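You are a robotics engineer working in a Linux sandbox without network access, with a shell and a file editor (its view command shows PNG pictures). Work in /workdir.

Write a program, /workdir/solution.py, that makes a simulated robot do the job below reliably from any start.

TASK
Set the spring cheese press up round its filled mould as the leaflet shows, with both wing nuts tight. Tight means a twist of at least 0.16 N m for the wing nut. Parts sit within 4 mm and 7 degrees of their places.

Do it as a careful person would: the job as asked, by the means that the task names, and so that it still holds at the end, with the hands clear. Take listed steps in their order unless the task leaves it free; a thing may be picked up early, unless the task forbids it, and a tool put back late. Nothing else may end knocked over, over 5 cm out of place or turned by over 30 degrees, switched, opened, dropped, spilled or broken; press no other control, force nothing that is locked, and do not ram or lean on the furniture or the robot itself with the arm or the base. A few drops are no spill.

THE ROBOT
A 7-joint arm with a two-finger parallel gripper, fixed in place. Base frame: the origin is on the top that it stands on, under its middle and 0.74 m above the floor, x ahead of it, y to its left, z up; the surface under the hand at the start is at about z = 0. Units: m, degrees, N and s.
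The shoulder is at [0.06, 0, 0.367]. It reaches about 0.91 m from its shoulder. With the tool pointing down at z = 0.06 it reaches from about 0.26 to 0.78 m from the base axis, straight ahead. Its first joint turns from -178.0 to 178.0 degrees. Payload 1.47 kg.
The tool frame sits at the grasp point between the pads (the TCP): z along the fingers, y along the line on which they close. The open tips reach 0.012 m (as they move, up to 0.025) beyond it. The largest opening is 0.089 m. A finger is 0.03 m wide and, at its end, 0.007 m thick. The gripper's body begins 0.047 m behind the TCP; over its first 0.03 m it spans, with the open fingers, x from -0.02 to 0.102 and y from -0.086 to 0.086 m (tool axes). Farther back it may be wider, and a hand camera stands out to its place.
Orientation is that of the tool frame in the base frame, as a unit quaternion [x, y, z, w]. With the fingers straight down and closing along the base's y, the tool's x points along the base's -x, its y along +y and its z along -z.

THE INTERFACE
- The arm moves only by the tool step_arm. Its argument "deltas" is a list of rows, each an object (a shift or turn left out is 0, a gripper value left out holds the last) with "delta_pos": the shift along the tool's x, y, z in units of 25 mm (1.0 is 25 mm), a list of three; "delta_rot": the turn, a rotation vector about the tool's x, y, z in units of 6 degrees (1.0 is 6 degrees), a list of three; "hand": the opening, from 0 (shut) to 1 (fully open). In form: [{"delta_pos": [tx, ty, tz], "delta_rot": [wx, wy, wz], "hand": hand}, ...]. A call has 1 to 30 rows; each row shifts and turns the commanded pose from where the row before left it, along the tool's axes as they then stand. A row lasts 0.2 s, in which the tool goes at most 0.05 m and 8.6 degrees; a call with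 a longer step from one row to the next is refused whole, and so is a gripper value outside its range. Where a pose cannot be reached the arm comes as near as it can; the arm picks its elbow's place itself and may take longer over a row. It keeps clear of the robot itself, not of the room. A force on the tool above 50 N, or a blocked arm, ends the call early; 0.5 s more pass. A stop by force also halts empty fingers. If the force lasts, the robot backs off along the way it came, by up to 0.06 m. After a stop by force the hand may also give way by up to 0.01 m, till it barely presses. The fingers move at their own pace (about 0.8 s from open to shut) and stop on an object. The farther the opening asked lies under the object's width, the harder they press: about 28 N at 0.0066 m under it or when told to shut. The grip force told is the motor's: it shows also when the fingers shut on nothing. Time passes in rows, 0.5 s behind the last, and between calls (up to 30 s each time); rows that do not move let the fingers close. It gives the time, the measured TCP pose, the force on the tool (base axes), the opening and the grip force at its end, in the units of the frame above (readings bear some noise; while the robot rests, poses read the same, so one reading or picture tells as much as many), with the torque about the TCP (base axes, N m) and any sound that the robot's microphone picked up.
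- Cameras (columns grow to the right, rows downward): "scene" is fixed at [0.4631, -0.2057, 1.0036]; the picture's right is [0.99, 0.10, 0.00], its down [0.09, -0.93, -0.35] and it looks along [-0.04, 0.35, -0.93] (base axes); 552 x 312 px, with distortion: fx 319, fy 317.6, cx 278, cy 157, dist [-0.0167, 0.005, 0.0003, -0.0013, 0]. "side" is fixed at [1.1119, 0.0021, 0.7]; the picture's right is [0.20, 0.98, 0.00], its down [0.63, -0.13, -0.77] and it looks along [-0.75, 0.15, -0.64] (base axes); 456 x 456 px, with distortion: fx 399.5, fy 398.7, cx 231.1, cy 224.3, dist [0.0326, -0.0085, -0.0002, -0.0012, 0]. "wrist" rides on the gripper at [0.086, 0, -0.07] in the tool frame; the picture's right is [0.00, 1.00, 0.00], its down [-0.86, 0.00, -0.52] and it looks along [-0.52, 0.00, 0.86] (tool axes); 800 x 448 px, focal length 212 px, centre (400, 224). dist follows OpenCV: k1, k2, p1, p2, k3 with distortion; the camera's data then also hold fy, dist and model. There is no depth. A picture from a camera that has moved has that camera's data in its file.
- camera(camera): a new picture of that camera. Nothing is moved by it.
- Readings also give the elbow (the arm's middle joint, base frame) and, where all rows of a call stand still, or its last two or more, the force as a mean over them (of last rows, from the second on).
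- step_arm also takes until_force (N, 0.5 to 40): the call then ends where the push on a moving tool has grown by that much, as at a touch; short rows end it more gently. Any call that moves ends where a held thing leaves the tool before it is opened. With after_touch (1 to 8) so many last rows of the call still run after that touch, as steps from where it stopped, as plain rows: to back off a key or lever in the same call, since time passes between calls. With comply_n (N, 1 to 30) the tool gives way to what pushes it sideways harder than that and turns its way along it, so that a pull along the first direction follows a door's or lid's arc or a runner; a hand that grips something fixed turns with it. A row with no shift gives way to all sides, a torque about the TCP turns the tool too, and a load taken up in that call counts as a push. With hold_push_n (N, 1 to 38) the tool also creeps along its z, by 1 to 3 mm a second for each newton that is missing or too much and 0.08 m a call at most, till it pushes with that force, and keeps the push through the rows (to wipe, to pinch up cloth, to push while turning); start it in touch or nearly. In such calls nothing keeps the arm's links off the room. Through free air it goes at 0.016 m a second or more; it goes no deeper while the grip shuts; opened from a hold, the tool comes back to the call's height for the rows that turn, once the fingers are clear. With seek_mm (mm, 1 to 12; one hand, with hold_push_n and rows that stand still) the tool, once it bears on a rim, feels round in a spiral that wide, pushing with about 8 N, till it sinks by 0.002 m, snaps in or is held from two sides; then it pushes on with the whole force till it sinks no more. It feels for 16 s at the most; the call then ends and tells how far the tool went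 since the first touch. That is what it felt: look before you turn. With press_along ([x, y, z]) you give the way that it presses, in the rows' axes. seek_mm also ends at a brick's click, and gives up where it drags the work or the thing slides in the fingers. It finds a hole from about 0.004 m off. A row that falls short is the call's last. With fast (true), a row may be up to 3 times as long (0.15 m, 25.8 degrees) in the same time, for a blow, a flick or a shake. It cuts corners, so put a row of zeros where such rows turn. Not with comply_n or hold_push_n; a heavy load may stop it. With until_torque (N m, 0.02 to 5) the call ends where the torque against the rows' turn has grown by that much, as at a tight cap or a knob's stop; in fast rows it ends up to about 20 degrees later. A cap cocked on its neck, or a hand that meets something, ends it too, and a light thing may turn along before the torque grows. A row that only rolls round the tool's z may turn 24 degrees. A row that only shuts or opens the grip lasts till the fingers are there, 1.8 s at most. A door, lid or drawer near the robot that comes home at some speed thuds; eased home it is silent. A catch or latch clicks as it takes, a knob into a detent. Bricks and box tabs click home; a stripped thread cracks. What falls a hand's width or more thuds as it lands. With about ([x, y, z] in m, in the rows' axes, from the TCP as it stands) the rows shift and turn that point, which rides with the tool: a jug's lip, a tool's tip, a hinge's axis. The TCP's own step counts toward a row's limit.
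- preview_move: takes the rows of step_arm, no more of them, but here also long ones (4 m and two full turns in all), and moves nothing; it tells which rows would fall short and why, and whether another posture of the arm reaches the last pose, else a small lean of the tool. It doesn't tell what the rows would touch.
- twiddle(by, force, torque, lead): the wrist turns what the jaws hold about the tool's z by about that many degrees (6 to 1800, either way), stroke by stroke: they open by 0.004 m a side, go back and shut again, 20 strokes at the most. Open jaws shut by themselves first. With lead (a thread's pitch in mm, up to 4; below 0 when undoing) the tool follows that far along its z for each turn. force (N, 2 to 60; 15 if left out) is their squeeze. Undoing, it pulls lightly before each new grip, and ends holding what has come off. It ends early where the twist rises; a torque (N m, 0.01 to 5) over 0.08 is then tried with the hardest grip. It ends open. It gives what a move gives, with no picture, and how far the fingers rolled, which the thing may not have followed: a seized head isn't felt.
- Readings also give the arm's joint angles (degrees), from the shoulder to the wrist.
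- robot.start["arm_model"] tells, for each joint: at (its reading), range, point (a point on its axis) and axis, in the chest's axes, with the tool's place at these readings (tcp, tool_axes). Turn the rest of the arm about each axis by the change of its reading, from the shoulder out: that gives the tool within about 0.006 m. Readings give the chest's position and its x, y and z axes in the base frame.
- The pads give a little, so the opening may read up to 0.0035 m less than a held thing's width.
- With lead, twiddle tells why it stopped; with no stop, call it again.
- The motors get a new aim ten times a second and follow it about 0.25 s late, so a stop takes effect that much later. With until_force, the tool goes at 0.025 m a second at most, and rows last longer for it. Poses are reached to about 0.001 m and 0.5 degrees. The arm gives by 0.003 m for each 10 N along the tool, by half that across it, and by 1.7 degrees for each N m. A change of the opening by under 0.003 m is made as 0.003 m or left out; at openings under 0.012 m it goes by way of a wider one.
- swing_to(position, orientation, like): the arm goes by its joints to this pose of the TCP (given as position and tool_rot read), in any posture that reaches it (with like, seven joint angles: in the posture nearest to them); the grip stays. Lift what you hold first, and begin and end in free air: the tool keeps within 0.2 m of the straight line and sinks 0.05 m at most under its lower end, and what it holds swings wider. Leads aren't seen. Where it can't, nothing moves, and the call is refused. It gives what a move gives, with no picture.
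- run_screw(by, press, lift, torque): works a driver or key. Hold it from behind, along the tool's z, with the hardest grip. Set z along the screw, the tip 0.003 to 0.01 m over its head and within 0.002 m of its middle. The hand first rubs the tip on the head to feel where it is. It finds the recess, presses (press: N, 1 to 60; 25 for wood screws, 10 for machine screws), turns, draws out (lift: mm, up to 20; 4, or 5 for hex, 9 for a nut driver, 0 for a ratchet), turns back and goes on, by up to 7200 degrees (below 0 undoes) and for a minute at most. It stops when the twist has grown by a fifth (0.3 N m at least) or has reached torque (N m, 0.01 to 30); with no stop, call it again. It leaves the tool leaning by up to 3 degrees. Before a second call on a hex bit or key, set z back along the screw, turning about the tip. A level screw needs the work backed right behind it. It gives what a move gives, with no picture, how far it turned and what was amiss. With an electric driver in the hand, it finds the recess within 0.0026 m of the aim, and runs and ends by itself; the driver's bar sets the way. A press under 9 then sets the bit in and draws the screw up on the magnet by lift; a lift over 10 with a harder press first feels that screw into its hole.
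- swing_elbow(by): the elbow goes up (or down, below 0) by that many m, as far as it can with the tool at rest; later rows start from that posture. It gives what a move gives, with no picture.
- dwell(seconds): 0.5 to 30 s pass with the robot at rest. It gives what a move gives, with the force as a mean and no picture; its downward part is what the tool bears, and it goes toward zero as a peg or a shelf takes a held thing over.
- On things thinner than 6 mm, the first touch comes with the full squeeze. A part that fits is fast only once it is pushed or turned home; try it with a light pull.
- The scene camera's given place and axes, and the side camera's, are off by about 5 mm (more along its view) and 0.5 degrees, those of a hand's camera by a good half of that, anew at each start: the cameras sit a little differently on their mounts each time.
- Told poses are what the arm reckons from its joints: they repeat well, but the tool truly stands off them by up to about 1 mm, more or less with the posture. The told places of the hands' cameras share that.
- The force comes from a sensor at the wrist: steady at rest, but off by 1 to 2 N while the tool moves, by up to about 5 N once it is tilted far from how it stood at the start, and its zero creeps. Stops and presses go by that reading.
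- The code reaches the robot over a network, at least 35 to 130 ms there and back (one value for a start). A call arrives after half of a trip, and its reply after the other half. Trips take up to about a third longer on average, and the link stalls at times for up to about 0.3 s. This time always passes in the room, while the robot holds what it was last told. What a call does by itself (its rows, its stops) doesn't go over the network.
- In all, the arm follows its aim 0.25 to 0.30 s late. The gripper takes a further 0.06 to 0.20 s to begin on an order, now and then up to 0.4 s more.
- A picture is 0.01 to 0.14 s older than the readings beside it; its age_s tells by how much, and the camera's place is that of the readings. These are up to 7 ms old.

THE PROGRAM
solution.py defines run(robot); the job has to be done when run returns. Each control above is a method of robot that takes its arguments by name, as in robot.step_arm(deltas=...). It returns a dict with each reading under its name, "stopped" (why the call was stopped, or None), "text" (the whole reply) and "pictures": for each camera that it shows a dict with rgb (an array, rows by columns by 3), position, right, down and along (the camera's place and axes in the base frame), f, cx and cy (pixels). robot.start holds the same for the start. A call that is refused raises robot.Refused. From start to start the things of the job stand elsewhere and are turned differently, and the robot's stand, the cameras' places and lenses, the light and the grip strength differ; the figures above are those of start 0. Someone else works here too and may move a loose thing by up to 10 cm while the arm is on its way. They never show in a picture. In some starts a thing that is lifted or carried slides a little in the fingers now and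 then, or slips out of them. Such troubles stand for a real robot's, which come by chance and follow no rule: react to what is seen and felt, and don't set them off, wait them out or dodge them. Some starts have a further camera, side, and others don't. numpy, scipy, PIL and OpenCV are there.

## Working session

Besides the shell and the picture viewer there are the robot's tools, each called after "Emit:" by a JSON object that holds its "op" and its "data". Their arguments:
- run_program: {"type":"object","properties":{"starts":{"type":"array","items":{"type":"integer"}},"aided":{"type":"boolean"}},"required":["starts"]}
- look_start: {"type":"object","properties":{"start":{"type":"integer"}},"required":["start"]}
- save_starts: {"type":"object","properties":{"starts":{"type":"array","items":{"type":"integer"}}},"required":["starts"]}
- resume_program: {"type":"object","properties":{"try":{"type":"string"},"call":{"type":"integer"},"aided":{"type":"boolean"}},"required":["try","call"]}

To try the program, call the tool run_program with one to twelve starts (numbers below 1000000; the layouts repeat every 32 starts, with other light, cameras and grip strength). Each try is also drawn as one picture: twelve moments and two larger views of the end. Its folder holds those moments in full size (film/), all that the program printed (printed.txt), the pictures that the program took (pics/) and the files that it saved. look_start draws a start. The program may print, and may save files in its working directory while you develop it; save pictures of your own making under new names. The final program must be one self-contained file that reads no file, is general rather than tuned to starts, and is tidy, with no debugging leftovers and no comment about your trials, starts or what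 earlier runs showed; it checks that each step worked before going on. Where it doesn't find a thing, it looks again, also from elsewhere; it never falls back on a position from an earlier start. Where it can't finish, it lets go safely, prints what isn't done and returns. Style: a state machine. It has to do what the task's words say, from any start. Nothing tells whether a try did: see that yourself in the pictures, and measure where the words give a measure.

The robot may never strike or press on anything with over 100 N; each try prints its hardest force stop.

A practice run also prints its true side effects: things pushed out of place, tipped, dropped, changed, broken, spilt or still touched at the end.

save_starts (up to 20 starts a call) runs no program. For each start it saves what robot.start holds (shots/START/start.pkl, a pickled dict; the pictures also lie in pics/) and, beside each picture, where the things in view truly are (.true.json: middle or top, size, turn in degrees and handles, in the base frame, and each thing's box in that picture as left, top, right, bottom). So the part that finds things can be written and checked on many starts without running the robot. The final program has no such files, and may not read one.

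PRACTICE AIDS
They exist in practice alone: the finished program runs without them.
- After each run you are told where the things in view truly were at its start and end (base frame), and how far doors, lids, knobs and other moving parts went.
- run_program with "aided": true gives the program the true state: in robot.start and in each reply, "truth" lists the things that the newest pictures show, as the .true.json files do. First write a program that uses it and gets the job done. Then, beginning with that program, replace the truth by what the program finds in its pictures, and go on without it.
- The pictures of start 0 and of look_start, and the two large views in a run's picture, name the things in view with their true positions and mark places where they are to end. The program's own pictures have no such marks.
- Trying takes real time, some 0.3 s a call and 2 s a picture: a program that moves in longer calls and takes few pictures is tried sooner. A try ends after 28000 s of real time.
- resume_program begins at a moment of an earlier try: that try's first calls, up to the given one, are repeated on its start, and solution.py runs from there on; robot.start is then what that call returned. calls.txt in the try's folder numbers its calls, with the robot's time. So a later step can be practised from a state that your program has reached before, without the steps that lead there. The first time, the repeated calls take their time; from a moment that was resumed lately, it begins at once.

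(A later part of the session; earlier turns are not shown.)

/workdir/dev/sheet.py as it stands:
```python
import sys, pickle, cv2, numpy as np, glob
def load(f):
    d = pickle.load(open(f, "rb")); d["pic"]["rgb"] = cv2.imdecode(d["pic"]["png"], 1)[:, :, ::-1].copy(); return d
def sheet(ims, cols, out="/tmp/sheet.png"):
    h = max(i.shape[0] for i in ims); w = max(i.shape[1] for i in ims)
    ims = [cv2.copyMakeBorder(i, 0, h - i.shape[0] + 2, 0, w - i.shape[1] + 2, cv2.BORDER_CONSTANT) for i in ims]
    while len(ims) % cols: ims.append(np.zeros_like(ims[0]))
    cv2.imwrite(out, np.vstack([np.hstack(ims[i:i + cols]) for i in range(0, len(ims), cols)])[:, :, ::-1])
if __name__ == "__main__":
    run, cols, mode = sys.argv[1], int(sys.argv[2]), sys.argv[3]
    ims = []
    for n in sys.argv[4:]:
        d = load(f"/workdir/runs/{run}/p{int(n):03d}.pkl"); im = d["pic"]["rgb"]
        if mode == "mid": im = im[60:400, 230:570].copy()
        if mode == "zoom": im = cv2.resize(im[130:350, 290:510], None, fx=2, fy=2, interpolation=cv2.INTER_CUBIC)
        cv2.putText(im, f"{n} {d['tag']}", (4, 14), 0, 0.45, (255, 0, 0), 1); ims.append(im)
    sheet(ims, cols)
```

```bash
cd /workdir; cat src/c1_shapes.py src/c2_view.py src/c3_eyes.py; cat dev/h.py
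```

```text
# ---------------------------------------------------------------- shapes, as the camera sees them

def line(a, b):
    """Points of an edge, each with the edge's direction: (n, 2, 3)."""
    a, b = np.array(a, float), np.array(b, float)
    length = np.linalg.norm(b - a)
    count = int(np.clip(length / (2.5 * MM), 2, 40))
    points = a + (b - a) * ((np.arange(count) + 0.5) / count)[:, None]
    return np.stack([points, np.tile((b - a) / length, (count, 1))], 1)


def ring(radius, middle):
    angles = np.linspace(0, 2 * np.pi, int(np.clip(radius / (0.35 * MM), 14, 64)), endpoint=False)
    out = np.c_[np.cos(angles), np.sin(angles), 0 * angles]
    return np.stack([middle + radius * out, np.cross(UP, out)], 1)


class Body:
    """A convex piece of something; it hides what lies behind it."""

    def __init__(self, corners, edges=()):
        self.faces = np.unique(spatial.ConvexHull(corners).equations.round(6), axis=0)
        self.fixed_edges = list(edges)

    def edges(self, eye):
        return self.fixed_edges

    def hides(self, points, eye):
        height = points @ self.faces[:, :3].T + self.faces[:, 3] + 0.15 * MM
        climb = (eye - points) @ self.faces[:, :3].T
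        crossing = -height / np.where(climb == 0, 1e-12, climb)
        return np.where(climb < 0, crossing, 0).max(1, initial=0) < np.where(climb >= 0, crossing, 1).min(1, initial=1)


class Drum(Body):
    """An upright cylinder; marks are the radii of further circles on its top."""

    def __init__(self, radius, bottom, top, at=(0, 0), marks=(), rims=True):
        self.radius, self.ends = radius, np.array([(*at, bottom), (*at, top)], float)
        rings = [ring(radius, end) for end in self.ends]
        super().__init__(np.vstack(rings)[::2, 0], rings * rims + [ring(mark, self.ends[1]) for mark in marks])

    def edges(self, eye):
        toward = (eye - self.ends[0]) * FLAT
        turn = np.degrees(np.arccos(min(1, self.radius / np.linalg.norm(toward))))
        return self.fixed_edges + [line(*(self.ends + self.radius * level(heading(toward) + side * turn))) for side in (-1, 1)]


def prism(outline, thickness, marks=()):
    """An outline in x and z, drawn out along y."""
    sides = [np.insert(np.array(outline, float), 1, side * thickness / 2, axis=1) for side in (-1, 1)]
    edges = [line(a, b) for side in sides for a, b in zip(side, np.roll(side, 1, 0))] + [line(a, b) for a, b in zip(*sides)]
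    return Body(np.vstack(sides), edges + list(marks))


def block(kind, marks=()):
    return prism([(x * kind.length / 2, z * kind.height) for x, z in ((-1, 0), (1, 0), (1, 1), (-1, 1))], kind.width, marks)


def leaflet_face():
    corners = np.array([(x * LEAFLET.length / 2, up * LEAFLET_RUN - LEAFLET.width / 2, up * LEAFLET.height)
                        for x, up in ((-1, 0), (1, 0), (1, 1), (-1, 1))])
    return Body(np.vstack([corners, corners + [0, 2 * MM, 0]]), [line(a, b) for a, b in zip(corners, np.roll(corners, 1, 0))])


WING = np.array([(8, 2), (14, 4.5), (21, 16), (19, 21), (12, 20), (7, 12)]) * MM
SHAPES = {
    BASE: [block(BASE)] + [Drum(ROD_RADIUS, 0.042, ROD_TOP - MM, (side * ROD_AT, 0)) for side in (-1, 1)],
    LEAFLET: [leaflet_face()],
    DISH: [Drum(0.054, 0, DISH.height, marks=[0.051])],
    MOULD: [Drum(0.042, 0, MOULD.height, marks=[0.039])],
    FOLLOWER: [Drum(0.038, 0, DISC_HEIGHT), Drum(KNOB_RADIUS, DISC_HEIGHT, FOLLOWER.height)],
    BAR: [block(BAR, [ring(4.6 * MM, [side * ROD_AT, 0, BAR.height]) for side in (-1, 1)])],
    SPRING: [Drum(7.5 * MM, 0, SPRING.height, marks=[5.5 * MM])],
    COLLAR: [Drum(0.012, 0, COLLAR.height, marks=[4.6 * MM])],
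    NUT: [Drum(0.008, 0, 0.012, marks=[4.3 * MM])] + [prism(WING * [side, 1], 4 * MM) for side in (-1, 1)],
}


def box(x, y, z):
    return Body(np.array([(a, b, c) for a in x for b in y for c in z]))


STAND_BODIES = [box((-0.135, 0.140), (-0.130, 0.220), (0.065, 0.105)), Drum(0.11, 0, 0.07), Drum(0.07, 0.1, 0.4, (0.06, 0)),
                Drum(0.035, 0.1, 1, (-0.09, 0.17))]


def hand_bodies(opening):
    """The gripper, in the tool frame."""
    tip, pad, bodies = tip_reach(opening), opening / 2, [box((-0.025, 0.022), (-0.05, 0.05), (-0.13, -0.044))]
    for side in (-1, 1):
        bodies.append(box((-0.0155, 0.0155), (side * pad, side * (pad + 0.008)), (tip - 0.06, tip + 0.5 * MM)))
        linkage = ((pad, tip - 0.016), (pad + 0.012, tip - 0.016), (pad + 0.024, tip - 0.044), (pad, tip - 0.06))
        knuckle = ((pad, tip - 0.042), (pad + 0.024, tip - 0.040), (0.063 + 0.31 * opening, -0.064), (0.02, -0.064))
        bodies += [Body(np.array([(x, side * y, z) for x in (-0.016, 0.016) for y, z in part])) for part in (linkage, knuckle)]
    return bodies


def hidden(points, eye, things):
    """Which points lie behind one of the things, given as (pose, bodies)."""
    behind = np.zeros(len(points), bool)
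    for pose, bodies in things:
        inward = pose.inverse()
        for body in bodies:
            behind |= body.hides(inward(points), inward(eye))
    return behind


# ---------------------------------------------------------------- pictures

def sample(image, pixels):
    pixels = np.asarray(pixels, np.float32)
    return cv2.remap(image, pixels.reshape(len(pixels), -1, 2), None, cv2.INTER_LINEAR).reshape(pixels.shape[:-1] + image.shape[2:])


def blur(image, sigma):
    return cv2.GaussianBlur(image, (0, 0), sigma)


class View:
    """A picture of the hand's camera. mount is the camera's true pose in the frame that it is told to have."""

    def __init__(self, picture, tool, opening, mount):
        axes = Rotation.from_matrix(np.transpose([picture["right"], picture["down"], picture["along"]])).as_matrix()
        self.told, self.mount = Pose(np.array(picture["position"], float), axes), mount
        self.focal, self.centre = picture["f"], np.array([picture["cx"], picture["cy"]]) - 0.5
        self.tool, self.hand = tool, (tool, hand_bodies(opening))
        rgb = blur(picture["rgb"].astype(np.float32), 0.6)
        self.size = np.array(rgb.shape[1::-1])
        red, green, blue = np.log(rgb + 4).transpose(2, 0, 1)
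        self.light, self.warmth = (red + green + blue) / 3, red - (green + blue) / 2
        self.yellow = green - blue
        scale = 8 * (blur(rgb.mean(2), 6)[..., None] + 25)
        self.slopes = [cv2.Sobel(rgb, cv2.CV_32F, dx, 1 - dx) / scale for dx in (1, 0)]

    @property
    def camera(self):
        return self.told @ Pose(self.mount[:3], rot(self.mount[3:]))

    def project(self, points):
        local = self.camera.inverse()(points)
        return local[..., :2] / np.maximum(local[..., 2:], MM) * self.focal + self.centre

    def on_table(self, pixels):
        camera = self.camera
        rays = np.c_[(pixels - self.centre) / self.focal, np.ones(len(pixels))] @ camera.R.T
        return camera.p - rays * camera.p[2] / np.minimum(rays[:, 2:], -1e-3)

    def shows(self, points, things):
        pixels = self.project(points)
        return (np.abs(pixels - self.size / 2) < self.size / 2 - 4).all(1) & ~hidden(points, self.camera.p, [self.hand, *things])

    def edges(self, kind, pose, things):
        """The edge points of a part that show in this picture, in the part's frame."""
        edges = np.vstack([edge for body in SHAPES[kind] for edge in body.edges(pose.inverse()(self.camera.p))])
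        return edges[self.shows(pose(edges[:, 0]), [(pose, SHAPES[kind]), *things])]

    def normals(self, points, directions):
        """Where edge points lie in the picture, and the way across the edge there."""
        pixels = self.project(points)
        along = self.project(points + directions * 0.1 * MM) - pixels
        return pixels, along[..., ::-1] * [1, -1] / (np.linalg.norm(along, axis=-1, keepdims=True) + 1e-9)

    def contrast(self, pixels, normals):
        """How sharply the colour changes across an edge, and not along it."""
        dx, dy = (sample(slope, pixels) for slope in self.slopes)
        nx, ny = normals[..., :1].astype(np.float32), normals[..., 1:].astype(np.float32)
        across, along = np.linalg.norm(dx * nx + dy * ny, axis=-1), np.linalg.norm(dx * ny - dy * nx, axis=-1)
        return np.maximum(across - 0.5 * along, 0)


def belief(contrast):
    return contrast ** 2 / (contrast ** 2 + 0.04 ** 2)


class Fit:
    """Fits a part's edges to pictures.

    The part may shift along and turn about given axes, by about spread (three lengths, three angles)."""
    STEPS = np.arange(-4, 4.1, 0.5)

    def __init__(self, kind, prior, axes, spread, views, things):
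        self.kind, self.prior, self.axes, self.views, self.things = kind, prior, axes, views, things
        self.spread = np.r_[spread[:3], np.radians(spread[3:])]
        self.pivot = prior(UP * kind.height / 2)
        self.pose, self.quality = prior, 0.0

    def moved(self, changes):
        """Places and axes of the part after changes (m, 6), which are in units of the spread."""
        changes = changes * self.spread
        turns = Rotation.from_rotvec(changes[:, 3:] @ self.axes.T).as_matrix()
        return self.pivot + changes[:, :3] @ self.axes.T + turns @ (self.prior.p - self.pivot), turns @ self.prior.R

    def posed(self, change):
        places, axes = self.moved(change[None])
        return Pose(places[0], axes[0])

    def seen(self, change):
        sights = [(view, view.edges(self.kind, self.posed(change), self.things)) for view in self.views]
        return [(view, edges) for view, edges in sights if len(edges) > 8]

    def drawn(self, view, edges, changes):
        places, axes = self.moved(changes)
        return view.normals(edges[:, 0] @ axes.transpose(0, 2, 1) + places[:, None], edges[:, 1] @ axes.transpose(0, 2, 1))

    def refine(self, change, sights):
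        """Pulls the edge points to the nearest edges in the pictures. Returns the change and the share that met one."""
        for reach in (2.5, 2, 1.5, 1.2, 1, 1):
            rows, misses, weights = [], [], []
            for view, edges in sights:
                pixels, normals = self.drawn(view, edges, change + np.vstack([np.zeros(6), 1e-3 * np.eye(6)]))
                rows.append(((pixels[1:] - pixels[0]) * normals[0]).sum(-1).T / 1e-3)
                across = normals[0][:, None]
                profile = view.contrast(pixels[0][:, None] + across * self.STEPS[:, None], across)
                left, here, right = profile[:, :-2], profile[:, 1:-1], profile[:, 2:]
                peaks = self.STEPS[1:-1] + 0.25 * (right - left) / np.maximum(2 * here - left - right, 1e-6)
                worth = ((here >= left) & (here > right)) * belief(here) / (1 + (peaks / reach) ** 2) ** 2
                best = np.arange(len(edges)), worth.argmax(1)
                misses.append(peaks[best] * (worth[best] > 0))
                weights.append(worth[best])
            J, miss, weight = np.vstack(rows), np.concatenate(misses), np.concatenate(weights)
            trust = weight * 150 / len(weight)
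            change = change + np.linalg.solve(J.T * trust @ J + np.eye(6), J.T * trust @ miss - change)
        return change, weight.mean()

    def solve(self, tries=2000):
        """Tries poses at random within the spread, and refines the best of them."""
        sights = self.seen(np.zeros(6))
        if not sights:
            return self
        changes = np.random.default_rng(0).normal(size=(tries, 6)) * np.linspace(0, 1.3, tries)[:, None] ** 0.5
        stride = 1 + sum(len(edges) for _, edges in sights) // 150
        scores = np.hstack([belief(view.contrast(*self.drawn(view, edges[::stride], changes))) for view, edges in sights]).mean(1)
        found = [self.refine(change, sights) for change in changes[[0, *np.argsort(-scores)[:1 + tries // 400]]]]
        change = max(found, key=lambda result: result[1] - 0.004 * result[0] @ result[0])[0]
        sights = self.seen(change)
        if sights:
            change, self.quality = self.refine(change, sights)
            self.pose = self.posed(change)
        return self


# ---------------------------------------------------------------- finding things

def table_warmth(views):
    """The table is the coolest large thing in view."""
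    levels = np.arange(-0.5, 0.3, 0.01)
    counts = sum(np.histogram(blur(view.warmth, 1.5)[view.light > 3.7], levels)[0] for view in views)
    counts = ndimage.gaussian_filter1d(counts.astype(float), 1.5)
    peaks = (counts == ndimage.maximum_filter1d(counts, 5)) & (counts > 0.15 * counts.max())
    return levels[np.argmax(peaks)] + 0.005


def table_grid(cell):
    return np.dstack([*np.meshgrid(np.arange(-0.45, 1.05, cell), np.arange(-1, 1, cell)), np.zeros((len(np.arange(-1, 1, cell)), len(np.arange(-0.45, 1.05, cell))))])


def calibrate(views, mount, warmth):
    """Finds how the camera sits on its mount: the table's grain must come out in the same place in all views."""
    cell = 1.5 * MM
    grid = table_grid(cell)
    for pyramid in (1, 0):
        tops = []
        for view in views:
            pixels, eye = view.project(grid), view.camera.p
            table = cv2.erode((blur(view.warmth, 1.5) < warmth + 0.1).astype(np.float32), np.ones((5, 5)))
            good = ((sample(table, pixels) > 0.99) & (np.linalg.norm(grid - eye, axis=2) < 1.7 * eye[2])).astype(np.float32)
            light = sample(view.light, pixels) * good
            fine, coarse = (blur(light, sigma) / (blur(good, sigma) + 1e-4) for sigma in (1, 4))
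            tops.append(((128 + 127 * np.tanh(15 * (fine - coarse) * good)).astype(np.uint8),
                         cv2.erode(good.astype(np.uint8), np.ones((25, 25)))))
        matches = []
        for i, j in zip(*np.tril_indices(len(views), -1)):
            spots = cv2.goodFeaturesToTrack(tops[i][0], 60, 0.02, 15, mask=tops[i][1] & tops[j][1], blockSize=15)
            if spots is not None:
                others, found, _ = cv2.calcOpticalFlowPyrLK(tops[i][0], tops[j][0], spots, None, winSize=(31, 31), maxLevel=pyramid)
                matches.append([(view, view.project(grid[0, 0] + np.insert(cells[found > 0], 2, 0, axis=1) * cell))
                                for view, cells in ((views[i], spots), (views[j], others))])

        def misses(guess):
            mount[:] = guess
            gaps = [(a.on_table(in_a) - b.on_table(in_b))[:, :2].ravel() for (a, in_a), (b, in_b) in matches]
            return np.concatenate(gaps + [guess[:3] * 0.2, guess[3:] * 0.1]) / MM

        mount[:] = optimize.least_squares(misses, mount.copy(), loss="cauchy", f_scale=0.7, x_scale=MM).x
import sys, glob, pickle, time, json, os; sys.path.insert(0, "/workdir/dev")
src = "".join(open(f"/workdir/src/{n}.py").read() for n in ("a_geo", "b_arm", "c1_shapes", "c2_view", "c3_eyes"))
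exec(compile(src, "src", "exec"))
x = open("/workdir/src/x_debug.py").read(); exec(x[x.index("_NAMES"):x.index("_job_init")])
from sheet import load, sheet
np.set_printoptions(precision=2, suppress=True, linewidth=200)
def trace(*a): pass
KINDS = {k.name: k for k in SHAPES}
def pic(run, n, mount):
    d = load(f"/workdir/runs/{run}/p{n:03d}.pkl"); v = View(d["pic"], Pose(*d["belief"]["tool"]), d["width"], mount); v.rgb = d["pic"]["rgb"]; v.d = d; v.n = n
    return v
def mount_of(run):
    f = f"/workdir/dev/mount_{run}.npy"
    if not os.path.exists(f):
        m = np.zeros(6); V = [pic(run, n, m) for n in range(1, 7)]; calibrate(V, m, table_warmth(V)); np.save(f, m)
    return np.load(f)
def world_of(v):
    w = World(); P = [w.base, w.leaflet] + w.steps; b = v.d["belief"]
    for p, (pose, fitted) in zip(P, b["parts"]): p.pose, p.fitted = pose and Pose(*pose), fitted
    return w, (P[b["part"]] if b["part"] is not None else None), b["hold"] and Pose(*b["hold"])
def overlay(v, items, things=(), zoom=3, half=75, at=None):
    c = v.project(at if at is not None else items[0][1](UP * items[0][0].height / 2)); x0, y0 = int(np.clip(c[0] - half, 0, 800 - 2 * half)), int(np.clip(c[1] - half, 0, 448 - 2 * half))
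    im = cv2.resize(v.rgb[y0:y0 + 2 * half, x0:x0 + 2 * half], None, fx=zoom, fy=zoom, interpolation=cv2.INTER_CUBIC)
    for kind, pose, *col in items:
        for u in v.project(pose(v.edges(kind, pose, [t for t in things if t[1] is not SHAPES[kind] or np.linalg.norm(t[0].p - pose.p) > 0.02])[:, 0])):
            cv2.circle(im, tuple(np.round(((u - [x0, y0] + 0.5) * zoom - 0.5) * 16).astype(int)), 14, col[0] if col else (255, 0, 0), -1, cv2.LINE_AA, 4)
    return im
RUNS = ["016_start1", "016_start6", "016_start10"] + [f"018_start{s}" for s in (2, 3, 5, 7, 8, 9, 12, 21)]
```

```bash
cd /workdir; cat src/b_arm.py
```

```text
# ---------------------------------------------------------------- moving

class Arm:
    """The robot's controls, in terms of poses in the base frame."""

    def __init__(self, robot):
        self.robot, self.kin = robot, Kinematics(robot.start)
        self.read(robot.start)
        self.aim = self.pose

    def read(self, reply):
        self.pose = Pose(np.array(reply["position"], float), Rotation.from_quat(reply["tool_rot"]).as_matrix())
        self.q = np.radians(reply["joint angles"])
        self.force, self.torque = np.array(reply["wrist_force"]), np.array(reply["torque"])
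        self.width, self.stopped = reply["width"], reply["stopped"]

    def follow(self, poses, **options):
        """Goes through the poses, one a row. Returns whether it got to the last one."""
        for first in range(0, len(poses), 30):
            rows = []
            for pose in poses[first:first + 30]:
                step, self.aim = self.aim.inverse() @ pose, pose
                rows.append({"delta_pos": (step.p / 0.025).tolist(), "delta_rot": (np.degrees(rotvec(step.R)) / 6).tolist()})
            self.read(self.robot.step_arm(deltas=rows, **options))
            if self.stopped or "hold_push_n" in options or "comply_n" in options:
                self.aim = self.pose
            if self.stopped:
                return False
        return np.linalg.norm(self.pose.p - self.aim.p) < 4 * MM

    def move(self, goal, pace=0.03, **options):
        """Goes straight to a pose, by pace metres a row at the most."""
        start, turn = self.aim, rotvec(goal.R @ self.aim.R.T)
        count = int(max(np.linalg.norm(goal.p - start.p) / pace, np.degrees(np.linalg.norm(turn)) / 6)) + 1
        parts = np.arange(1, count + 1) / count
        return self.follow([Pose(start.p + (goal.p - start.p) * t, rot(turn * t) @ start.R) for t in parts], **options)

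    def shift(self, shift, pace=0.03, **options):
        return self.move(self.aim.shifted(shift), pace, **options)

    def twist(self, degrees, about, pace=22, **options):
        """Turns clockwise round the upright line through a point."""
        count = int(abs(degrees) / pace) + 1
        parts = np.arange(1, count + 1) / count
        return self.follow([self.aim.turned(spin(-degrees * t), about) for t in parts], **options)

    def swing(self, q, goal=None):
        """Goes by the joints to a posture, in legs short enough to stay on the direct way."""
        start = self.q
        legs = int(np.abs(q - start)[:6].max() / np.radians(45)) + 1
        for leg in range(1, legs + 1):
            posture = start + (q - start) * leg / legs
            pose = goal if goal is not None and leg == legs else self.kin.forward(posture)
            self.read(self.robot.swing_to(position=pose.p.tolist(), like=np.degrees(posture).tolist(),
                                          orientation=Rotation.from_matrix(pose.R).as_quat().tolist()))
            self.aim = self.pose if self.stopped else pose
            if self.stopped:
                raise Setback("the arm was stopped on its way")

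    def set_jaws(self, opening):
        self.read(self.robot.step_arm(deltas=[{"hand": float(np.clip(opening / FULL_OPENING, 0, 1))}]))

    def rest(self):
        self.read(self.robot.dwell(seconds=0.5))

    def picture(self):
        return self.robot.camera(camera="wrist")["pictures"]["wrist"]


# ---------------------------------------------------------------- planning

@dataclass
class Option:
    """A pose that the hand might take, and the way to it."""
    pose: Pose
    opening: float
    cost: float = 0.0
    width: float = 0.0       # of the part between the jaws
    rise: float = 0.10       # the hand comes down to the pose from this far above it
    above: np.ndarray = None  # the joints up there


def pinch(yaw, tilt, point, width, most_rise):
    """The tool pose for a grip over a point, with the lowest corner of the finger tips at the point's height.

    Tilted tips slope up from that corner; over the point they are no more than most_rise higher."""
    slope = np.sin(np.radians(abs(tilt)))
    inset = min(PAD_HALF, most_rise / max(slope, 1e-6))
    R = down(yaw, tilt)
    return Pose(point + UP * inset * slope + R[:, 0] * np.sign(tilt) * (PAD_HALF - inset) - R[:, 2] * tip_reach(width), R)


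class Planner:
    TILTS = (0, -10, 10, -20, 20, -30, 30, 38, -40, 46, -50, 55)
    LEAST_ROOM, GOOD_ROOM = 3 * MM, 20 * MM

    def __init__(self, kin, world):
        self.kin, self.world = kin, world
        self.random = np.random.default_rng(0)
        self.variety = 0         # after setbacks, costs are blurred so that other options get a turn

    def grasps(self, part):
        """Ways to take a part from the table."""
        kind, pose, options = part.kind, part.pose, []

        def add(yaw, tilt, point, width, opening, most_rise, cost=0.0):
            options.append(Option(pinch(yaw, tilt, point, width, most_rise), opening, cost + abs(tilt) / 10, width))
            if opening > width + 0.012:
                options.append(Option(options[-1].pose, width + 0.009, options[-1].cost + 2, width))

        for tilt in self.TILTS:
            if not part.upright:
                axis = heading(pose.R[:, 2])
                for yaw in (axis, axis + 180):
                    add(yaw, tilt, pose(UP * 0.016) * FLAT, kind.length, kind.length + 0.016, 2 * MM)
                    add(yaw + 90, tilt, part.middle * FLAT, kind.height, kind.height + 0.018, 6 * MM, 1 + abs(tilt) / 10)
                continue
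            for yaw in range(0, 360, 15) if kind.is_round else (pose.yaw, pose.yaw + 180):
                places = [(0, 0)]
                if kind is DISH:
                    places = [(side * (DISH.width / 2 - 1.5 * MM) * level(yaw + 90), 0) for side in (-1, 1)]
                if kind is BAR:
                    places = [(along * pose.R[:, 0], abs(along) / 0.015) for along in (0, -0.03, 0.03, -0.055, 0.055)]
                for aside, cost in places:
                    add(yaw, tilt, pose.p + UP * kind.tips_at + aside, kind.held_width, kind.opening, min(5 * MM, kind.height / 4), cost)
        return options

    def righting_grasps(self, part):
        """Ways to take a lying part so that a tilt of the hand stands it up, with the fingers clear of its underside."""
        kind, axis = part.kind, part.pose.R[:, 2]
        tilts, along = ((0,), 0.025) if kind is NUT else ((-20, -25), 0.022)
        options = []
        for tilt in tilts:
            R = down(heading(axis), tilt)
            tips = part.pose(UP * along) * FLAT + UP * PAD_HALF * np.sin(np.radians(-tilt))
            options.append(Option(Pose(tips - R[:, 2] * tip_reach(kind.length), R), kind.length + 0.012, width=kind.length))
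        return options

    def placings(self, part, hold, seat, yaws):
        """Ways to bring a held part to a seat; hold is its pose in the tool frame."""
        kind = part.kind
        rise = max(kind.mouth, ROD_TOP if kind in (DISH, MOULD) else 0) + 0.03 - kind.seat
        opening = min(kind.held_width + 0.012, FULL_OPENING)
        return [Option((seat @ hold.inverse()).turned(spin(yaw), seat.p), opening, rise=rise) for yaw in yaws]

    def rank(self, options, part=None, but=()):
        """Drops options that bring the hand too near to something, and sorts the rest by cost."""
        fingers = np.array([carried(finger_balls(option.opening), option.pose) for option in options])
        palms = np.array([carried(PALM_BALLS, option.pose) for option in options])
        over_table = (palms[..., 2] - palms[..., 3]).min(-1)
        room = np.minimum(self.world.room(fingers, [part, *but]), np.minimum(self.world.room(palms, but) - 3 * MM, over_table))
        for option, gap in zip(options, room):
            option.cost += max(0, self.GOOD_ROOM - gap) / (4 * MM) + self.variety * self.random.random()
        return sorted((option for option, gap in zip(options, room) if gap > self.LEAST_ROOM), key=lambda option: option.cost)

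    def posture(self, option):
        """Finds the arm's posture for an option. Returns its added cost, or None if there is none."""
        if np.linalg.norm(option.pose(-0.247 * UP) - self.kin.shoulder) > 0.725:
            return None
        for elbow in (0, 60, -60):
            q = self.kin.solve(option.pose, elbow)
            if q is None:
                continue
            links = self.kin.link_balls(q)
            if min(self.world.room(links, fixed=LINK_OBSTACLES), (links[:, 2] - links[:, 3]).min()) < 0.012:
                continue
            option.above, freedom = self.kin.glide(q, UP * option.rise)
            if freedom > (0.06 if q[3] > np.pi / 2 else 0.025):
                return abs(elbow) / 40 + 0.1 / freedom + 2 * (max(abs(q[6]), abs(option.above[6])) / np.radians(160)) ** 4
        return None

    def best(self, options, part=None, but=(), suits=lambda option: True):
        chosen, least = None, np.inf
        for option in self.rank(options, part, but) if options else ():
            if option.cost + 1 > least:
                break
            extra = self.posture(option)
            if extra is not None and option.cost + extra < least and suits(option):
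                chosen, least = option, option.cost + extra
        return chosen

    def room_along(self, postures, balls, but):
        """The least room that the hand (balls, in the tool frame) and the arm have on a way through joint space."""
        hands, links = [], []
        for a, b in zip(postures, postures[1:]):
            for t in np.linspace(0, 1, 2 + int(np.abs(b - a).max() / np.radians(2))):
                hands.append(carried(balls, self.kin.forward(a + (b - a) * t)))
                links.append(self.kin.link_balls(a + (b - a) * t))
        hands, links = np.array(hands), np.array(links)
        over_table = min((group[..., 2] - group[..., 3]).min() for group in (hands, links))
        return min(self.world.room(hands, but).min(), self.world.room(links, but, LINK_OBSTACLES).min(), over_table)

    def route(self, q, goal, balls, but):
        """The lowest clear way from one posture to another: the rise at its start and end, and the postures between."""
        kin = self.kin
        ends = [kin.forward(q), kin.forward(goal)]
        routes = []
        for height in (0, 0.14, 0.20, 0.26, 0.30, 0.34):
            rises = [max(0, height - end.p[2]) for end in ends]
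            (first, _), (last, _) = kin.glide(q, UP * rises[0]), kin.glide(goal, UP * rises[1])
            if first is None or last is None:
                continue
            lofts = []
            for end in ends:
                azimuth = min(kin.azimuth(end.p), LAST_AZIMUTH)
                yaw = heading(np.cross(UP, end.R[:, 1]))
                lofts.append(kin.solve(Pose(kin.around(azimuth, 0.42, 0.36), down(yaw))))
            for middle in ([], lofts):
                if all(posture is not None for posture in middle):
                    room = self.room_along([first, *middle, last], balls, but)
                    routes.append((room, rises, middle + [last]))
                    if room > 0.025:
                        return routes[-1][1:]
        if routes and max(route[0] for route in routes) > 0.008:
            return max(routes, key=lambda route: route[0])[1:]
        raise Setback("there is no clear way for the arm")
```

```bash
cd /workdir; cat src/d_job.py; cat src/x_debug.py src/y_trutheyes.py; cat dev/sheet.py
```

```text
# ---------------------------------------------------------------- the job

TIGHT = 0.23              # N m, with a margin over the twist that is asked
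STROKE_OPENING = 0.056    # clears the wings
# Turn from the base's azimuth, reach, roll and tilt of the hand.
VIEWPOINTS = ((-35, 0.36, -60, 0), (-30, 0.43, 0, 31), (0, 0.46, 0, 31), (30, 0.43, 0, 31), (35, 0.36, 60, 0))


class Job:
    """The state machine. Each state is a method that returns the next state, or None at the end."""
    MOST_SETBACKS = 8        # in one step
    MOST_GRASPS = 8

    def __init__(self, robot):
        self.robot, self.world, self.arm = robot, World(), Arm(robot)
        self.planner, self.eyes = Planner(self.arm.kin, self.world), Eyes(self.arm, self.world)
        self.part = None      # the part being worked on
        self.hold = None      # its pose in the tool frame while it is held
        self.grasp = None     # how it is taken
        self.then = None      # the state that follows the grasp
        self.fitting = None   # how it is put in
        self.setbacks = self.grasps = self.surveys = 0

    def run(self):
        state = self.survey
        while state:
            try:
                trace("STATE", state.__name__, self.part and self.part.kind.name)
                state = state()
            except (Setback, self.robot.Refused) as trouble:
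                trace("SETBACK", trouble)
                print(f"{state.__name__}: {trouble}")
                self.setbacks += 1
                self.planner.variety = self.setbacks / 2
                if state == self.finish:
                    break
                state = self.recover if self.setbacks < self.MOST_SETBACKS else self.finish
        undone = [f"{part.kind.name} not fitted" for part in self.world.steps if not part.fitted] + \
            ["wing nut not tight" for nut in self.world.nuts if not nut.tight]
        print("Not done: " + ", ".join(undone) if undone else "The press is set up, and both wing nuts are tight.")

    # ------------------------------------------------------------ going places

    def travel(self, goal, q):
        """Takes the hand, with what it holds, to a pose in free air."""
        arm = self.arm
        balls, but = np.vstack([finger_balls(arm.width), PALM_BALLS]), []
        if self.hold is not None:
            points = self.hold(self.part.hull())
            balls, but = np.vstack([balls, np.c_[points, np.zeros(len(points))]]), [self.part]
        (rise, fall), postures = self.planner.route(arm.q, q, balls, but)
        if rise > MM and not arm.shift(UP * rise) and self.hold is not None:
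            self.check_hold()
        for posture in postures[:-1]:
            arm.swing(posture)
        arm.swing(postures[-1], goal.shifted(UP * fall))
        if fall > MM:
            self.go(goal)

    def go(self, goal, pace=0.03, **options):
        if not self.arm.move(goal, pace, **options):
            raise Setback("the hand did not get there")

    def go_above(self, option):
        self.travel(option.pose.shifted(UP * option.rise), option.above)

    # ------------------------------------------------------------ holding

    def squeezed(self):
        """The opening that is asked of the jaws for a firm grip."""
        return max(0.0, self.grasp.width - 0.012)

    def holding(self):
        return self.hold is not None and self.arm.width > self.squeezed() + 2.5 * MM

    def check_hold(self):
        if not self.holding() or abs(self.arm.width - self.grasp.width) > 4 * MM:
            raise Setback(f"the {self.part.kind.name} has slipped")

    def let_go(self, opening, rise):
        self.part.pose, self.hold = self.arm.pose @ self.hold, None
        self.arm.set_jaws(opening)
        self.arm.shift(UP * rise)

    def best_fitting(self, hold):
        part, seat = self.part, self.world.seat(self.part)
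        options = self.planner.placings(part, hold, seat, (0, 180) if part.kind is BAR else range(0, 360, 15))
        for option in options:
            option.cost = 2 * abs(option.pose.R[:, 1] @ seat.R[:, 1]) if part.rod else 0
        nested = [other for other in self.world.steps if other.kind is MOULD and part.kind is FOLLOWER]
        return self.planner.best(options, but=[part] + nested)

    def best_setting_down(self, hold, attitudes):
        """Where and how to put the held part on a bare spot of the table, in one of the given (axes, cost)."""
        hull, spots = self.part.hull(), self.world.bare_spots
        room = self.world.room(np.c_[spots, np.zeros(len(spots))][:, None], [self.part]) - self.part.kind.length / 2
        reach = np.linalg.norm((spots - self.arm.kin.shoulder)[:, :2], axis=1)
        costs = np.abs(reach - 0.52) / 0.05 + np.maximum(0, 0.14 - room) / 0.02
        options = []
        for index in [index for index in np.argsort(costs) if room[index] > 0.02][:12]:
            for R, cost in attitudes:
                resting = Pose(spots[index] - UP * (hull @ R[2]).min(), R)
                options += [Option((resting @ hold.inverse()).turned(spin(yaw), spots[index]),
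                                   min(self.grasp.width + 0.012, FULL_OPENING), costs[index] + cost) for yaw in range(0, 360, 30)]
        return self.planner.best(options, but=[self.part])

    def set_down(self, attitudes):
        option = self.best_setting_down(self.hold, attitudes)
        if option is None:
            raise Setback(f"there is no place to set the {self.part.kind.name} down")
        self.go_above(option)
        self.go(option.pose.shifted(UP * 0.025))
        self.arm.move(option.pose.shifted(-UP * 2 * MM), 2 * MM, until_force=3)
        self.let_go(option.opening, option.rise)

    def over_seat(self, height):
        """The tool pose, headed as it is now, that holds the part upright over its seat at a height."""
        seat, now = self.world.seat(self.part), self.arm.aim @ self.hold
        yaw = now.yaw + wrap(seat.yaw - now.yaw, 180) if self.part.kind is BAR else now.yaw
        return Pose(seat.p * FLAT + UP * height, spin(yaw)) @ self.hold.inverse()

    def held_height(self):
        return (self.arm.pose @ self.hold).p[2]

    # ------------------------------------------------------------ states: finding

    def survey(self):
        """Looks over the table from several places, other ones each time."""
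        arm, kin, base = self.arm, self.arm.kin, self.world.base
        arm.set_jaws(FULL_OPENING)
        views = [self.eyes.look()]
        if base.pose is None:
            self.eyes.glance(views[0])
        middle = kin.azimuth((base.pose or arm.pose).p)
        aside = (0, 1, -1)[self.surveys % 3]
        self.surveys += 1
        for turn, reach, roll, tilt in VIEWPOINTS[::1 if kin.azimuth(arm.pose.p) < middle else -1]:
            azimuth = min(middle + turn + 12 * aside, LAST_AZIMUTH)
            pose = Pose(kin.around(azimuth, reach - 0.02 * abs(aside), 0.31), down(azimuth + roll + 25 * aside, tilt))
            q = kin.solve(pose)
            if q is not None:
                self.travel(pose, q)
                views.append(self.eyes.look())
        self.eyes.search(views)
        return self.choose

    def choose(self):
        """Takes up the first step of the leaflet that is not done."""
        world = self.world
        todo = [part for part in world.steps if not part.fitted]
        if not todo:
            return self.tighten
        for part in (world.base, world.leaflet, todo[0]):
            if part.pose is None:
                raise Setback(f"the {part.kind.name} is not in sight")
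        if any(part.pose is None for part in todo) and self.surveys < 3:
            return self.survey
        self.part = todo[0]
        return self.plan

    # ------------------------------------------------------------ states: fetching

    def plan(self):
        """Chooses the grasp: one that fits the part, else one that stands it up, else one that moves it somewhere better."""
        part, planner = self.part, self.planner
        self.grasps += 1
        if self.grasps > self.MOST_GRASPS:
            self.grasps = 0
            raise Setback(f"the {part.kind.name} cannot be taken the right way")
        if part.upright:
            self.then = self.carry
            self.grasp = planner.best(planner.grasps(part), part,
                                      suits=lambda option: self.best_fitting(option.pose.inverse() @ part.pose))
        else:
            self.then = self.stand_up
            self.grasp = planner.best(planner.righting_grasps(part), part)
        if self.grasp is None:
            self.then = self.relocate
            self.grasp = planner.best(planner.grasps(part), part)
        if self.grasp is None:
            raise Setback(f"there is no room to take the {part.kind.name}")
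        return self.pick

    def pick(self):
        arm, part, grasp = self.arm, self.part, self.grasp
        arm.set_jaws(grasp.opening)
        self.go_above(grasp)
        pose = grasp.pose
        for rise in (max(0.03, part.kind.height - part.kind.tips_at + 0.012), 0):
            before = part.pose
            self.eyes.find(part, self.eyes.look())
            turn = 0 if part.kind.is_round and part.upright else wrap(part.pose.yaw - before.yaw)
            if apart(before.p, part.pose.p) > 8 * MM or abs(turn) > 12 or abs(before.lean - part.pose.lean) > 30:
                return self.plan
            pose = pose.turned(spin(turn), before.p).shifted((part.pose.p - before.p) * FLAT)
            self.go(pose.shifted(UP * rise), until_force=8)
        arm.set_jaws(self.squeezed())
        if abs(arm.width - grasp.width) > min(4 * MM, grasp.width / 2):
            arm.set_jaws(grasp.opening)
            raise Setback(f"the jaws missed the {part.kind.name}")
        self.hold = arm.pose.inverse() @ part.pose
        self.go(arm.aim.shifted(UP * 0.025), 0.015)
        overhang = 0.02 - gaps([STAND_PLATE], part.pose(part.hull())).min()
        if overhang > 0:
            self.go(arm.aim.shifted(level(heading(part.pose.p - [*STAND_PLATE[:2], 0])) * 1.4 * overhang))
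        self.check_hold()
        return self.then

    def relocate(self):
        self.set_down([(self.part.pose.R, 0)])
        self.eyes.find(self.part, self.eyes.look())
        return self.plan

    def stand_up(self):
        """Tips the lying part most of the way onto its underside; its weight does the rest."""
        part = self.part
        axis = np.cross(part.pose.R[:, 2], UP)
        turns = (75, 70, 65) if part.kind is NUT else (90, 85, 80)
        self.set_down([(rot(axis * np.radians(turn)) @ part.pose.R, (90 - turn) / 3) for turn in turns])
        part.pose = Pose(part.pose.p * FLAT, spin(part.pose.yaw))
        self.eyes.find(part, self.eyes.look())
        return self.plan

    def carry(self):
        self.fitting = self.best_fitting(self.hold)
        if self.fitting is None:
            raise Setback(f"there is no room to fit the {self.part.kind.name}")
        self.go_above(self.fitting)
        return self.align

    # ------------------------------------------------------------ states: fitting

    def align(self):
        """Sees the base and the held part in one picture, and brings the part over its seat."""
        base = self.world.base
        for height in (0.015, 0.004):
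            self.check_hold()
            view, before = self.eyes.look(), base.pose
            self.hold = self.eyes.in_hand(self.part, self.hold, view)
            self.eyes.find(base, view)
            if apart(before.p, base.pose.p) > 8 * MM or abs(wrap(base.pose.yaw - before.yaw)) > 5:
                return self.carry
            if (self.arm.pose @ self.hold).lean > 20:
                raise Setback(f"the {self.part.kind.name} has turned in the fingers")
            self.go(self.over_seat(self.part.kind.mouth + height), until_force=8)
        return self.enter

    def enter(self):
        """Lowers the held part through the mouth of its seat, feeling round for the way in if it catches."""
        arm, kind = self.arm, self.part.kind
        inside = max(kind.mouth - 6 * MM, kind.seat)
        ahead = heading(np.cross(UP, arm.pose.R[:, 1]))
        probes = [(0, 0)] + [(radius, angle) for radius, count in ((1.3, 6), (2.6, 10)) for angle in np.arange(count) * 360 / count]
        for radius, angle in sorted(probes, key=lambda probe: probe[0] * (2 - abs(level(probe[1])[0]))):
            self.check_hold()
            aside = level(ahead + angle) * radius * MM
            arm.move(self.over_seat(kind.mouth + 3 * MM).shifted(aside))
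            arm.move(self.over_seat(inside - MM).shifted(aside), MM, until_force=7)
            trace("LOWER", radius, angle, (arm.pose @ self.hold).p, arm.force)
            if self.held_height() < inside + 2 * MM:
                return self.start_thread if kind is NUT else self.lower
            arm.shift(UP * 4 * MM)
        raise Setback(f"the {kind.name} does not go in")

    def lower(self):
        """Takes the part down to its seat and lets go; on the rods it may slide the rest of the way."""
        arm, seat = self.arm, self.part.kind.seat
        for _ in range(3):
            if self.held_height() > seat + 8 * MM:
                arm.shift(UP * (seat + 6 * MM - self.held_height()), 5 * MM, until_force=10)
            if seat + 2 * MM < self.held_height() < seat + 8 * MM:
                arm.shift(UP * (seat - MM - self.held_height()), 1.5 * MM, until_force=4)
        self.let_go(self.fitting.opening, self.fitting.rise)
        return self.check_fit

    def start_thread(self):
        self.arm.twist(120, (self.arm.pose @ self.hold).p, pace=12, hold_push_n=4)
        self.let_go(STROKE_OPENING, 0.04)
        return self.check_fit

    def check_fit(self):
        if not self.eyes.on_seat(self.part, self.eyes.look()):
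            raise Setback(f"the {self.part.kind.name} is not in its place")
        self.part.fitted = True
        self.setbacks = self.grasps = self.planner.variety = 0
        return self.choose

    # ------------------------------------------------------------ states: tightening

    def tighten(self):
        """Runs the nuts down by turns, so that the cross bar stays level."""
        loose = [nut for nut in self.world.nuts if not nut.tight]
        if not loose:
            return self.finish
        self.part = min(loose, key=lambda nut: nut.strokes)
        if self.part.strokes > 40:
            raise Setback("the wing nut does not get tight")
        return self.run_down

    def run_down(self):
        """Turns a nut by its boss, half a turn at a stroke, till it meets the collar."""
        arm, nut = self.arm, self.part
        axis = self.world.seat(nut).p * FLAT

        def grip(yaw):
            return Pose(axis + UP * (nut.pose.p[2] + 4 * MM + tip_reach(NUT.width)), down(yaw + wrap(nut.pose.yaw - yaw, 180)))

        option = Option(grip(arm.kin.azimuth(axis) + 90), STROKE_OPENING, rise=0.04)
        if self.planner.posture(option) is None:
            raise Setback("the wing nut is out of reach")
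        arm.set_jaws(STROKE_OPENING)
        self.go_above(option)
        if not self.eyes.on_seat(nut, self.eyes.look()):
            nut.fitted = False
            raise Setback("the wing nut is not on its rod")
        axis = self.world.seat(nut).p * FLAT
        self.go(grip(option.pose.yaw), until_force=6)
        for stroke in range(4):
            if stroke:
                arm.twist(-180, axis)
            arm.set_jaws(0)
            if abs(arm.width - NUT.width) > 3 * MM:
                arm.set_jaws(STROKE_OPENING)
                raise Setback("the jaws missed the wing nut")
            start, nut.strokes = arm.pose.yaw, nut.strokes + 1
            if not arm.twist(180, axis, pace=12, until_torque=0.1):
                nut.tight = self.snug(axis)
            trace("STROKE", nut.rod, arm.torque, arm.force, arm.width, nut.tight, round(wrap(start - arm.pose.yaw - 90) + 90))
            nut.pose = Pose(nut.pose.p - UP * PITCH / 2, spin(arm.pose.yaw))
            interrupted = abs(wrap(start - 180 - arm.pose.yaw)) > 5
            axis = axis + arm.force * FLAT * 0.03 * MM
            arm.set_jaws(STROKE_OPENING)
            if nut.tight or interrupted:
                break
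        arm.shift(UP * 0.04)
        return self.tighten

    def snug(self, axis):
        """Turns on in small steps, in which the pads come to bear on the wings. Returns whether the nut is tight."""
        for _ in range(22):
            self.arm.twist(2.5, axis)
            trace("SNUG", self.arm.torque, self.arm.force, self.arm.width)
            if self.arm.torque[2] > TIGHT:
                return True
        return False

    # ------------------------------------------------------------ states: trouble and the end

    def get_clear(self):
        """Lifts the hand off whatever it is at."""
        arm = self.arm
        arm.rest()
        if not self.holding():
            self.hold = None
        top = ROD_TOP if gaps(self.world.base.solids(), arm.pose.p) < 0.25 else 0.08
        arm.aim = arm.pose
        arm.shift(UP * np.clip(top + 0.07 - arm.pose.p[2], 0, 0.25), 0.015)

    def recover(self):
        if self.world.base.pose is not None:
            self.get_clear()
        if self.hold is not None:
            if self.setbacks == 1 and self.then == self.carry:
                return self.carry
            self.set_down([(self.part.pose.R, 0)])
        return self.survey

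    def finish(self):
        """Leaves the hand empty and clear of the press."""
        if self.world.base.pose is not None:
            self.get_clear()
        if self.hold is not None:
            self.set_down([(self.part.pose.R, 0)])
        self.arm.shift(UP * max(0, 0.32 - self.arm.pose.p[2]))


def run(robot):
    Job(robot).run()


import pickle as _pickle
np.set_printoptions(precision=4, suppress=True, linewidth=250)
_state = {"n": 0, "truth": []}
def trace(*a):
    if a[0] == "STATE": _state["tag"] = f"{a[1]} {a[2]}"
    with open("log.txt", "a") as f: f.write(" ".join(map(str, a)) + "\n")
def _logged(name):
    inner = getattr(Arm, name)
    def outer(self, *a, **k):
        try: return inner(self, *a, **k)
        finally:
            r = self.reply
            trace(f"  {r['time_s']:.1f} {name} p", self.pose.p, "e", np.round((self.pose.p - self.aim.p) * 1e3, 1), np.round(np.degrees(rotvec(self.pose.R @ self.aim.R.T)), 1), "F", self.force, "T", self.torque, "w", self.width, np.round(np.degrees(self.q)).astype(int), (self.stopped or "")[:70], r.get("sound", ""), list(k.items()) or "")
    setattr(Arm, name, outer)
_read = Arm.read
def _read2(self, reply): self.reply = reply; _read(self, reply)
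Arm.read = _read2
for _n in ("follow", "swing", "set_jaws", "rest"): _logged(_n)
def _picture(self, tag=""):
    r = self.robot.camera(camera="wrist"); _state["n"] += 1; _state["truth"] = r.get("truth", [])
    pic = dict(r["pictures"]["wrist"]); pic["png"] = cv2.imencode(".png", pic.pop("rgb")[:, :, ::-1])[1]
    _pickle.dump(dict(pic=pic, truth=_state["truth"], width=self.width, tag=tag or _state.get("tag", ""), q=self.q, belief=_belief()), open(f"p{_state['n']:03d}.pkl", "wb"))
    trace("  PIC", _state["n"], tag)
    return r["pictures"]["wrist"]
Arm.picture = _picture
_NAMES = {"base": "press base", "drip dish": "drip dish", "mould": "filled cheese mould", "follower": "cheese follower", "cross bar": "cross bar", "spring": "press spring", "collar": "thrust collar", "wing nut": "wing nut", "leaflet": "cheese press leaflet"}
def true_pose(kind, t):
    c = np.array(t["centre"])
    if kind is BASE or kind is LEAFLET: return Pose(c * FLAT, spin(t["yaw"]))
    R = spin(t["yaw"]) @ rot([np.radians(t["tilt"] if t["tilt"] > 45 else 0), 0, 0])
    return Pose(c - R[:, 2] * kind.height / 2, R)
def true_near(kind, p, truth=None):
    T = [t for t in (truth or _state["truth"]) if t["name"] == _NAMES[kind.name]]
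    return min(T, key=lambda t: np.linalg.norm(np.array(t["centre"]) - p)) if T else None
_job_init = Job.__init__
def _job_init2(self, robot): _job_init(self, robot); _state["job"] = self
Job.__init__ = _job_init2
def _belief():
    j = _state["job"]; w = j.world; P = [w.base, w.leaflet] + w.steps
    return dict(parts=[(p.pose and (p.pose.p, p.pose.R), p.fitted) for p in P], part=P.index(j.part) if j.part else None, hold=j.hold and (j.hold.p, j.hold.R), tool=(j.arm.pose.p, j.arm.pose.R))


class Eyes:
    def __init__(self, arm, world): self.arm, self.world = arm, world
    def look(self):
        self.arm.picture(); return _state["truth"]
    def glance(self, view):
        T = list(self.arm.robot.start["truth"]) + view
        for p in (self.world.base, self.world.leaflet):
            t = true_near(p.kind, np.zeros(3), T)
            if t: p.pose = true_pose(p.kind, t)
    def search(self, views):
        world, seen = self.world, []
        for view in views:
            for t in view: seen[:] = [o for o in seen if not (o["name"] == t["name"] and apart(o["centre"], t["centre"]) < 0.01)] + [t]
        for kind in (BASE, LEAFLET, DISH, MOULD, FOLLOWER, BAR, SPRING, COLLAR, NUT):
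            T = [t for t in seen if t["name"] == _NAMES[kind.name]]
            parts = [p for p in [world.base, world.leaflet] + world.steps if p.kind is kind]
            for p in parts:
                if p.fitted: T = [t for t in T if apart(t["centre"], p.pose.p) > 0.01]
            for p, t in zip([p for p in parts if not p.fitted], T): world.place(p, true_pose(kind, t))
        trace("SURVEY", [(p.kind.name, p.pose is not None and p.pose.p) for p in [world.base, world.leaflet] + world.steps])
        if not len(world.bare_spots):
            c = np.array([p.pose.p for p in world.known()]); g = np.array([(x, y, 0) for x in np.arange(-0.3, 0.9, 0.04) for y in np.arange(-0.9, 0.9, 0.04)])
            world.bare_spots = g[np.linalg.norm(g[:, None] - c, axis=2).min(1) < 0.05]
    def find(self, part, view):
        t = true_near(part.kind, part.middle)
        trace("  TRUE", part.kind.name, t and (t["centre"], t["yaw"], t["tilt"]))
        if t:
            pose = true_pose(part.kind, t)
            if (part.upright and abs(wrap(pose.yaw - part.pose.yaw)) > 90): pose = Pose(pose.p, pose.R @ spin(180)) if pose.lean < 20 else pose
            self.world.place(part, pose)
    def on_seat(self, part, view):
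        self.find(part, view); d = part.pose.p - self.world.seat(part).p
        trace("  SEAT", part.kind.name, np.round(d * 1e3, 1))
        return np.hypot(*d[:2]) < 0.004 and (-0.01 if part.kind is NUT else -0.004) < d[2] < 0.004
    def in_hand(self, part, hold, view):
        now = self.arm.pose @ hold; mid = now(UP * part.kind.height / 2); t = true_near(part.kind, mid)
        if t is None: trace("  HAND none"); return hold
        d = (np.array(t["centre"]) - mid)
        trace("  HAND", part.kind.name, np.round(d @ self.arm.pose.R * 1e3, 1), "yaw", round(wrap(t["yaw"] - now.yaw, 180)), "tilt", t["tilt"], round(now.lean))
        return self.arm.pose.inverse() @ now.shifted(d * (1 if np.linalg.norm(d) > 1.5 * MM else 0.4))
import sys, pickle, cv2, numpy as np, glob
def load(f):
    d = pickle.load(open(f, "rb")); d["pic"]["rgb"] = cv2.imdecode(d["pic"]["png"], 1)[:, :, ::-1].copy(); return d
def sheet(ims, cols, out="/tmp/sheet.png"):
    h = max(i.shape[0] for i in ims); w = max(i.shape[1] for i in ims)
    ims = [cv2.copyMakeBorder(i, 0, h - i.shape[0] + 2, 0, w - i.shape[1] + 2, cv2.BORDER_CONSTANT) for i in ims]
    while len(ims) % cols: ims.append(np.zeros_like(ims[0]))
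    cv2.imwrite(out, np.vstack([np.hstack(ims[i:i + cols]) for i in range(0, len(ims), cols)])[:, :, ::-1])
if __name__ == "__main__":
    run, cols, mode = sys.argv[1], int(sys.argv[2]), sys.argv[3]
    ims = []
    for n in sys.argv[4:]:
        d = load(f"/workdir/runs/{run}/p{int(n):03d}.pkl"); im = d["pic"]["rgb"]
        if mode == "mid": im = im[60:400, 230:570].copy()
        if mode == "zoom": im = cv2.resize(im[130:350, 290:510], None, fx=2, fy=2, interpolation=cv2.INTER_CUBIC)
        cv2.putText(im, f"{n} {d['tag']}", (4, 14), 0, 0.45, (255, 0, 0), 1); ims.append(im)
    sheet(ims, cols)
```

```bash
cd /workdir; python3 dev/sheet.py 018_start5 2 full 1 2 3 4 5 6; ls runs; ls runs/018_start5 | head -100 | tr '\n' ' '
```

```text
002_start1
004_start0
005_start0
006_start0
007_start0
007_start1
007_start10
007_start11
007_start2
007_start3
007_start4
007_start5
007_start6
007_start7
007_start8
007_start9
008_start0
009_start0
010_start0
011_start0
012_start0
013_start0
014_start0
015_start1
015_start10
015_start4
015_start6
016_start1
016_start10
016_start12
016_start21
016_start5
016_start6
017_start0
018_start12
018_start2
018_start21
018_start3
018_start5
018_start7
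018_start8
018_start9
calls.txt film film.png log.txt p001.pkl p002.pkl p003.pkl p004.pkl p005.pkl p006.pkl p007.pkl p008.pkl p009.pkl p010.pkl p011.pkl p012.pkl p013.pkl p014.pkl p015.pkl p016.pkl p017.pkl p018.pkl p019.pkl p020.pkl p021.pkl p022.pkl p023.pkl p024.pkl p025.pkl p026.pkl p027.pkl p028.pkl p029.pkl p030.pkl p031.pkl p032.pkl p033.pkl p034.pkl p035.pkl p036.pkl p037.pkl p038.pkl p039.pkl p040.pkl p041.pkl p042.pkl p043.pkl p044.pkl p045.pkl p046.pkl p047.pkl p048.pkl p049.pkl p050.pkl p051.pkl p052.pkl p053.pkl p054.pkl p055.pkl p056.pkl p057.pkl p058.pkl p059.pkl p060.pkl p061.pkl p062.pkl p063.pkl p064.pkl p065.pkl p066.pkl p067.pkl p068.pkl p069.pkl p070.pkl p071.pkl p072.pkl p073.pkl p074.pkl p075.pkl p076.pkl p077.pkl p078.pkl p079.pkl p080.pkl p081.pkl p082.pkl p083.pkl p084.pkl p085.pkl p086.pkl p087.pkl p088.pkl p089.pkl p090.pkl p091.pkl p092.pkl p093.pkl p094.pkl p095.pkl p096.pkl 
```

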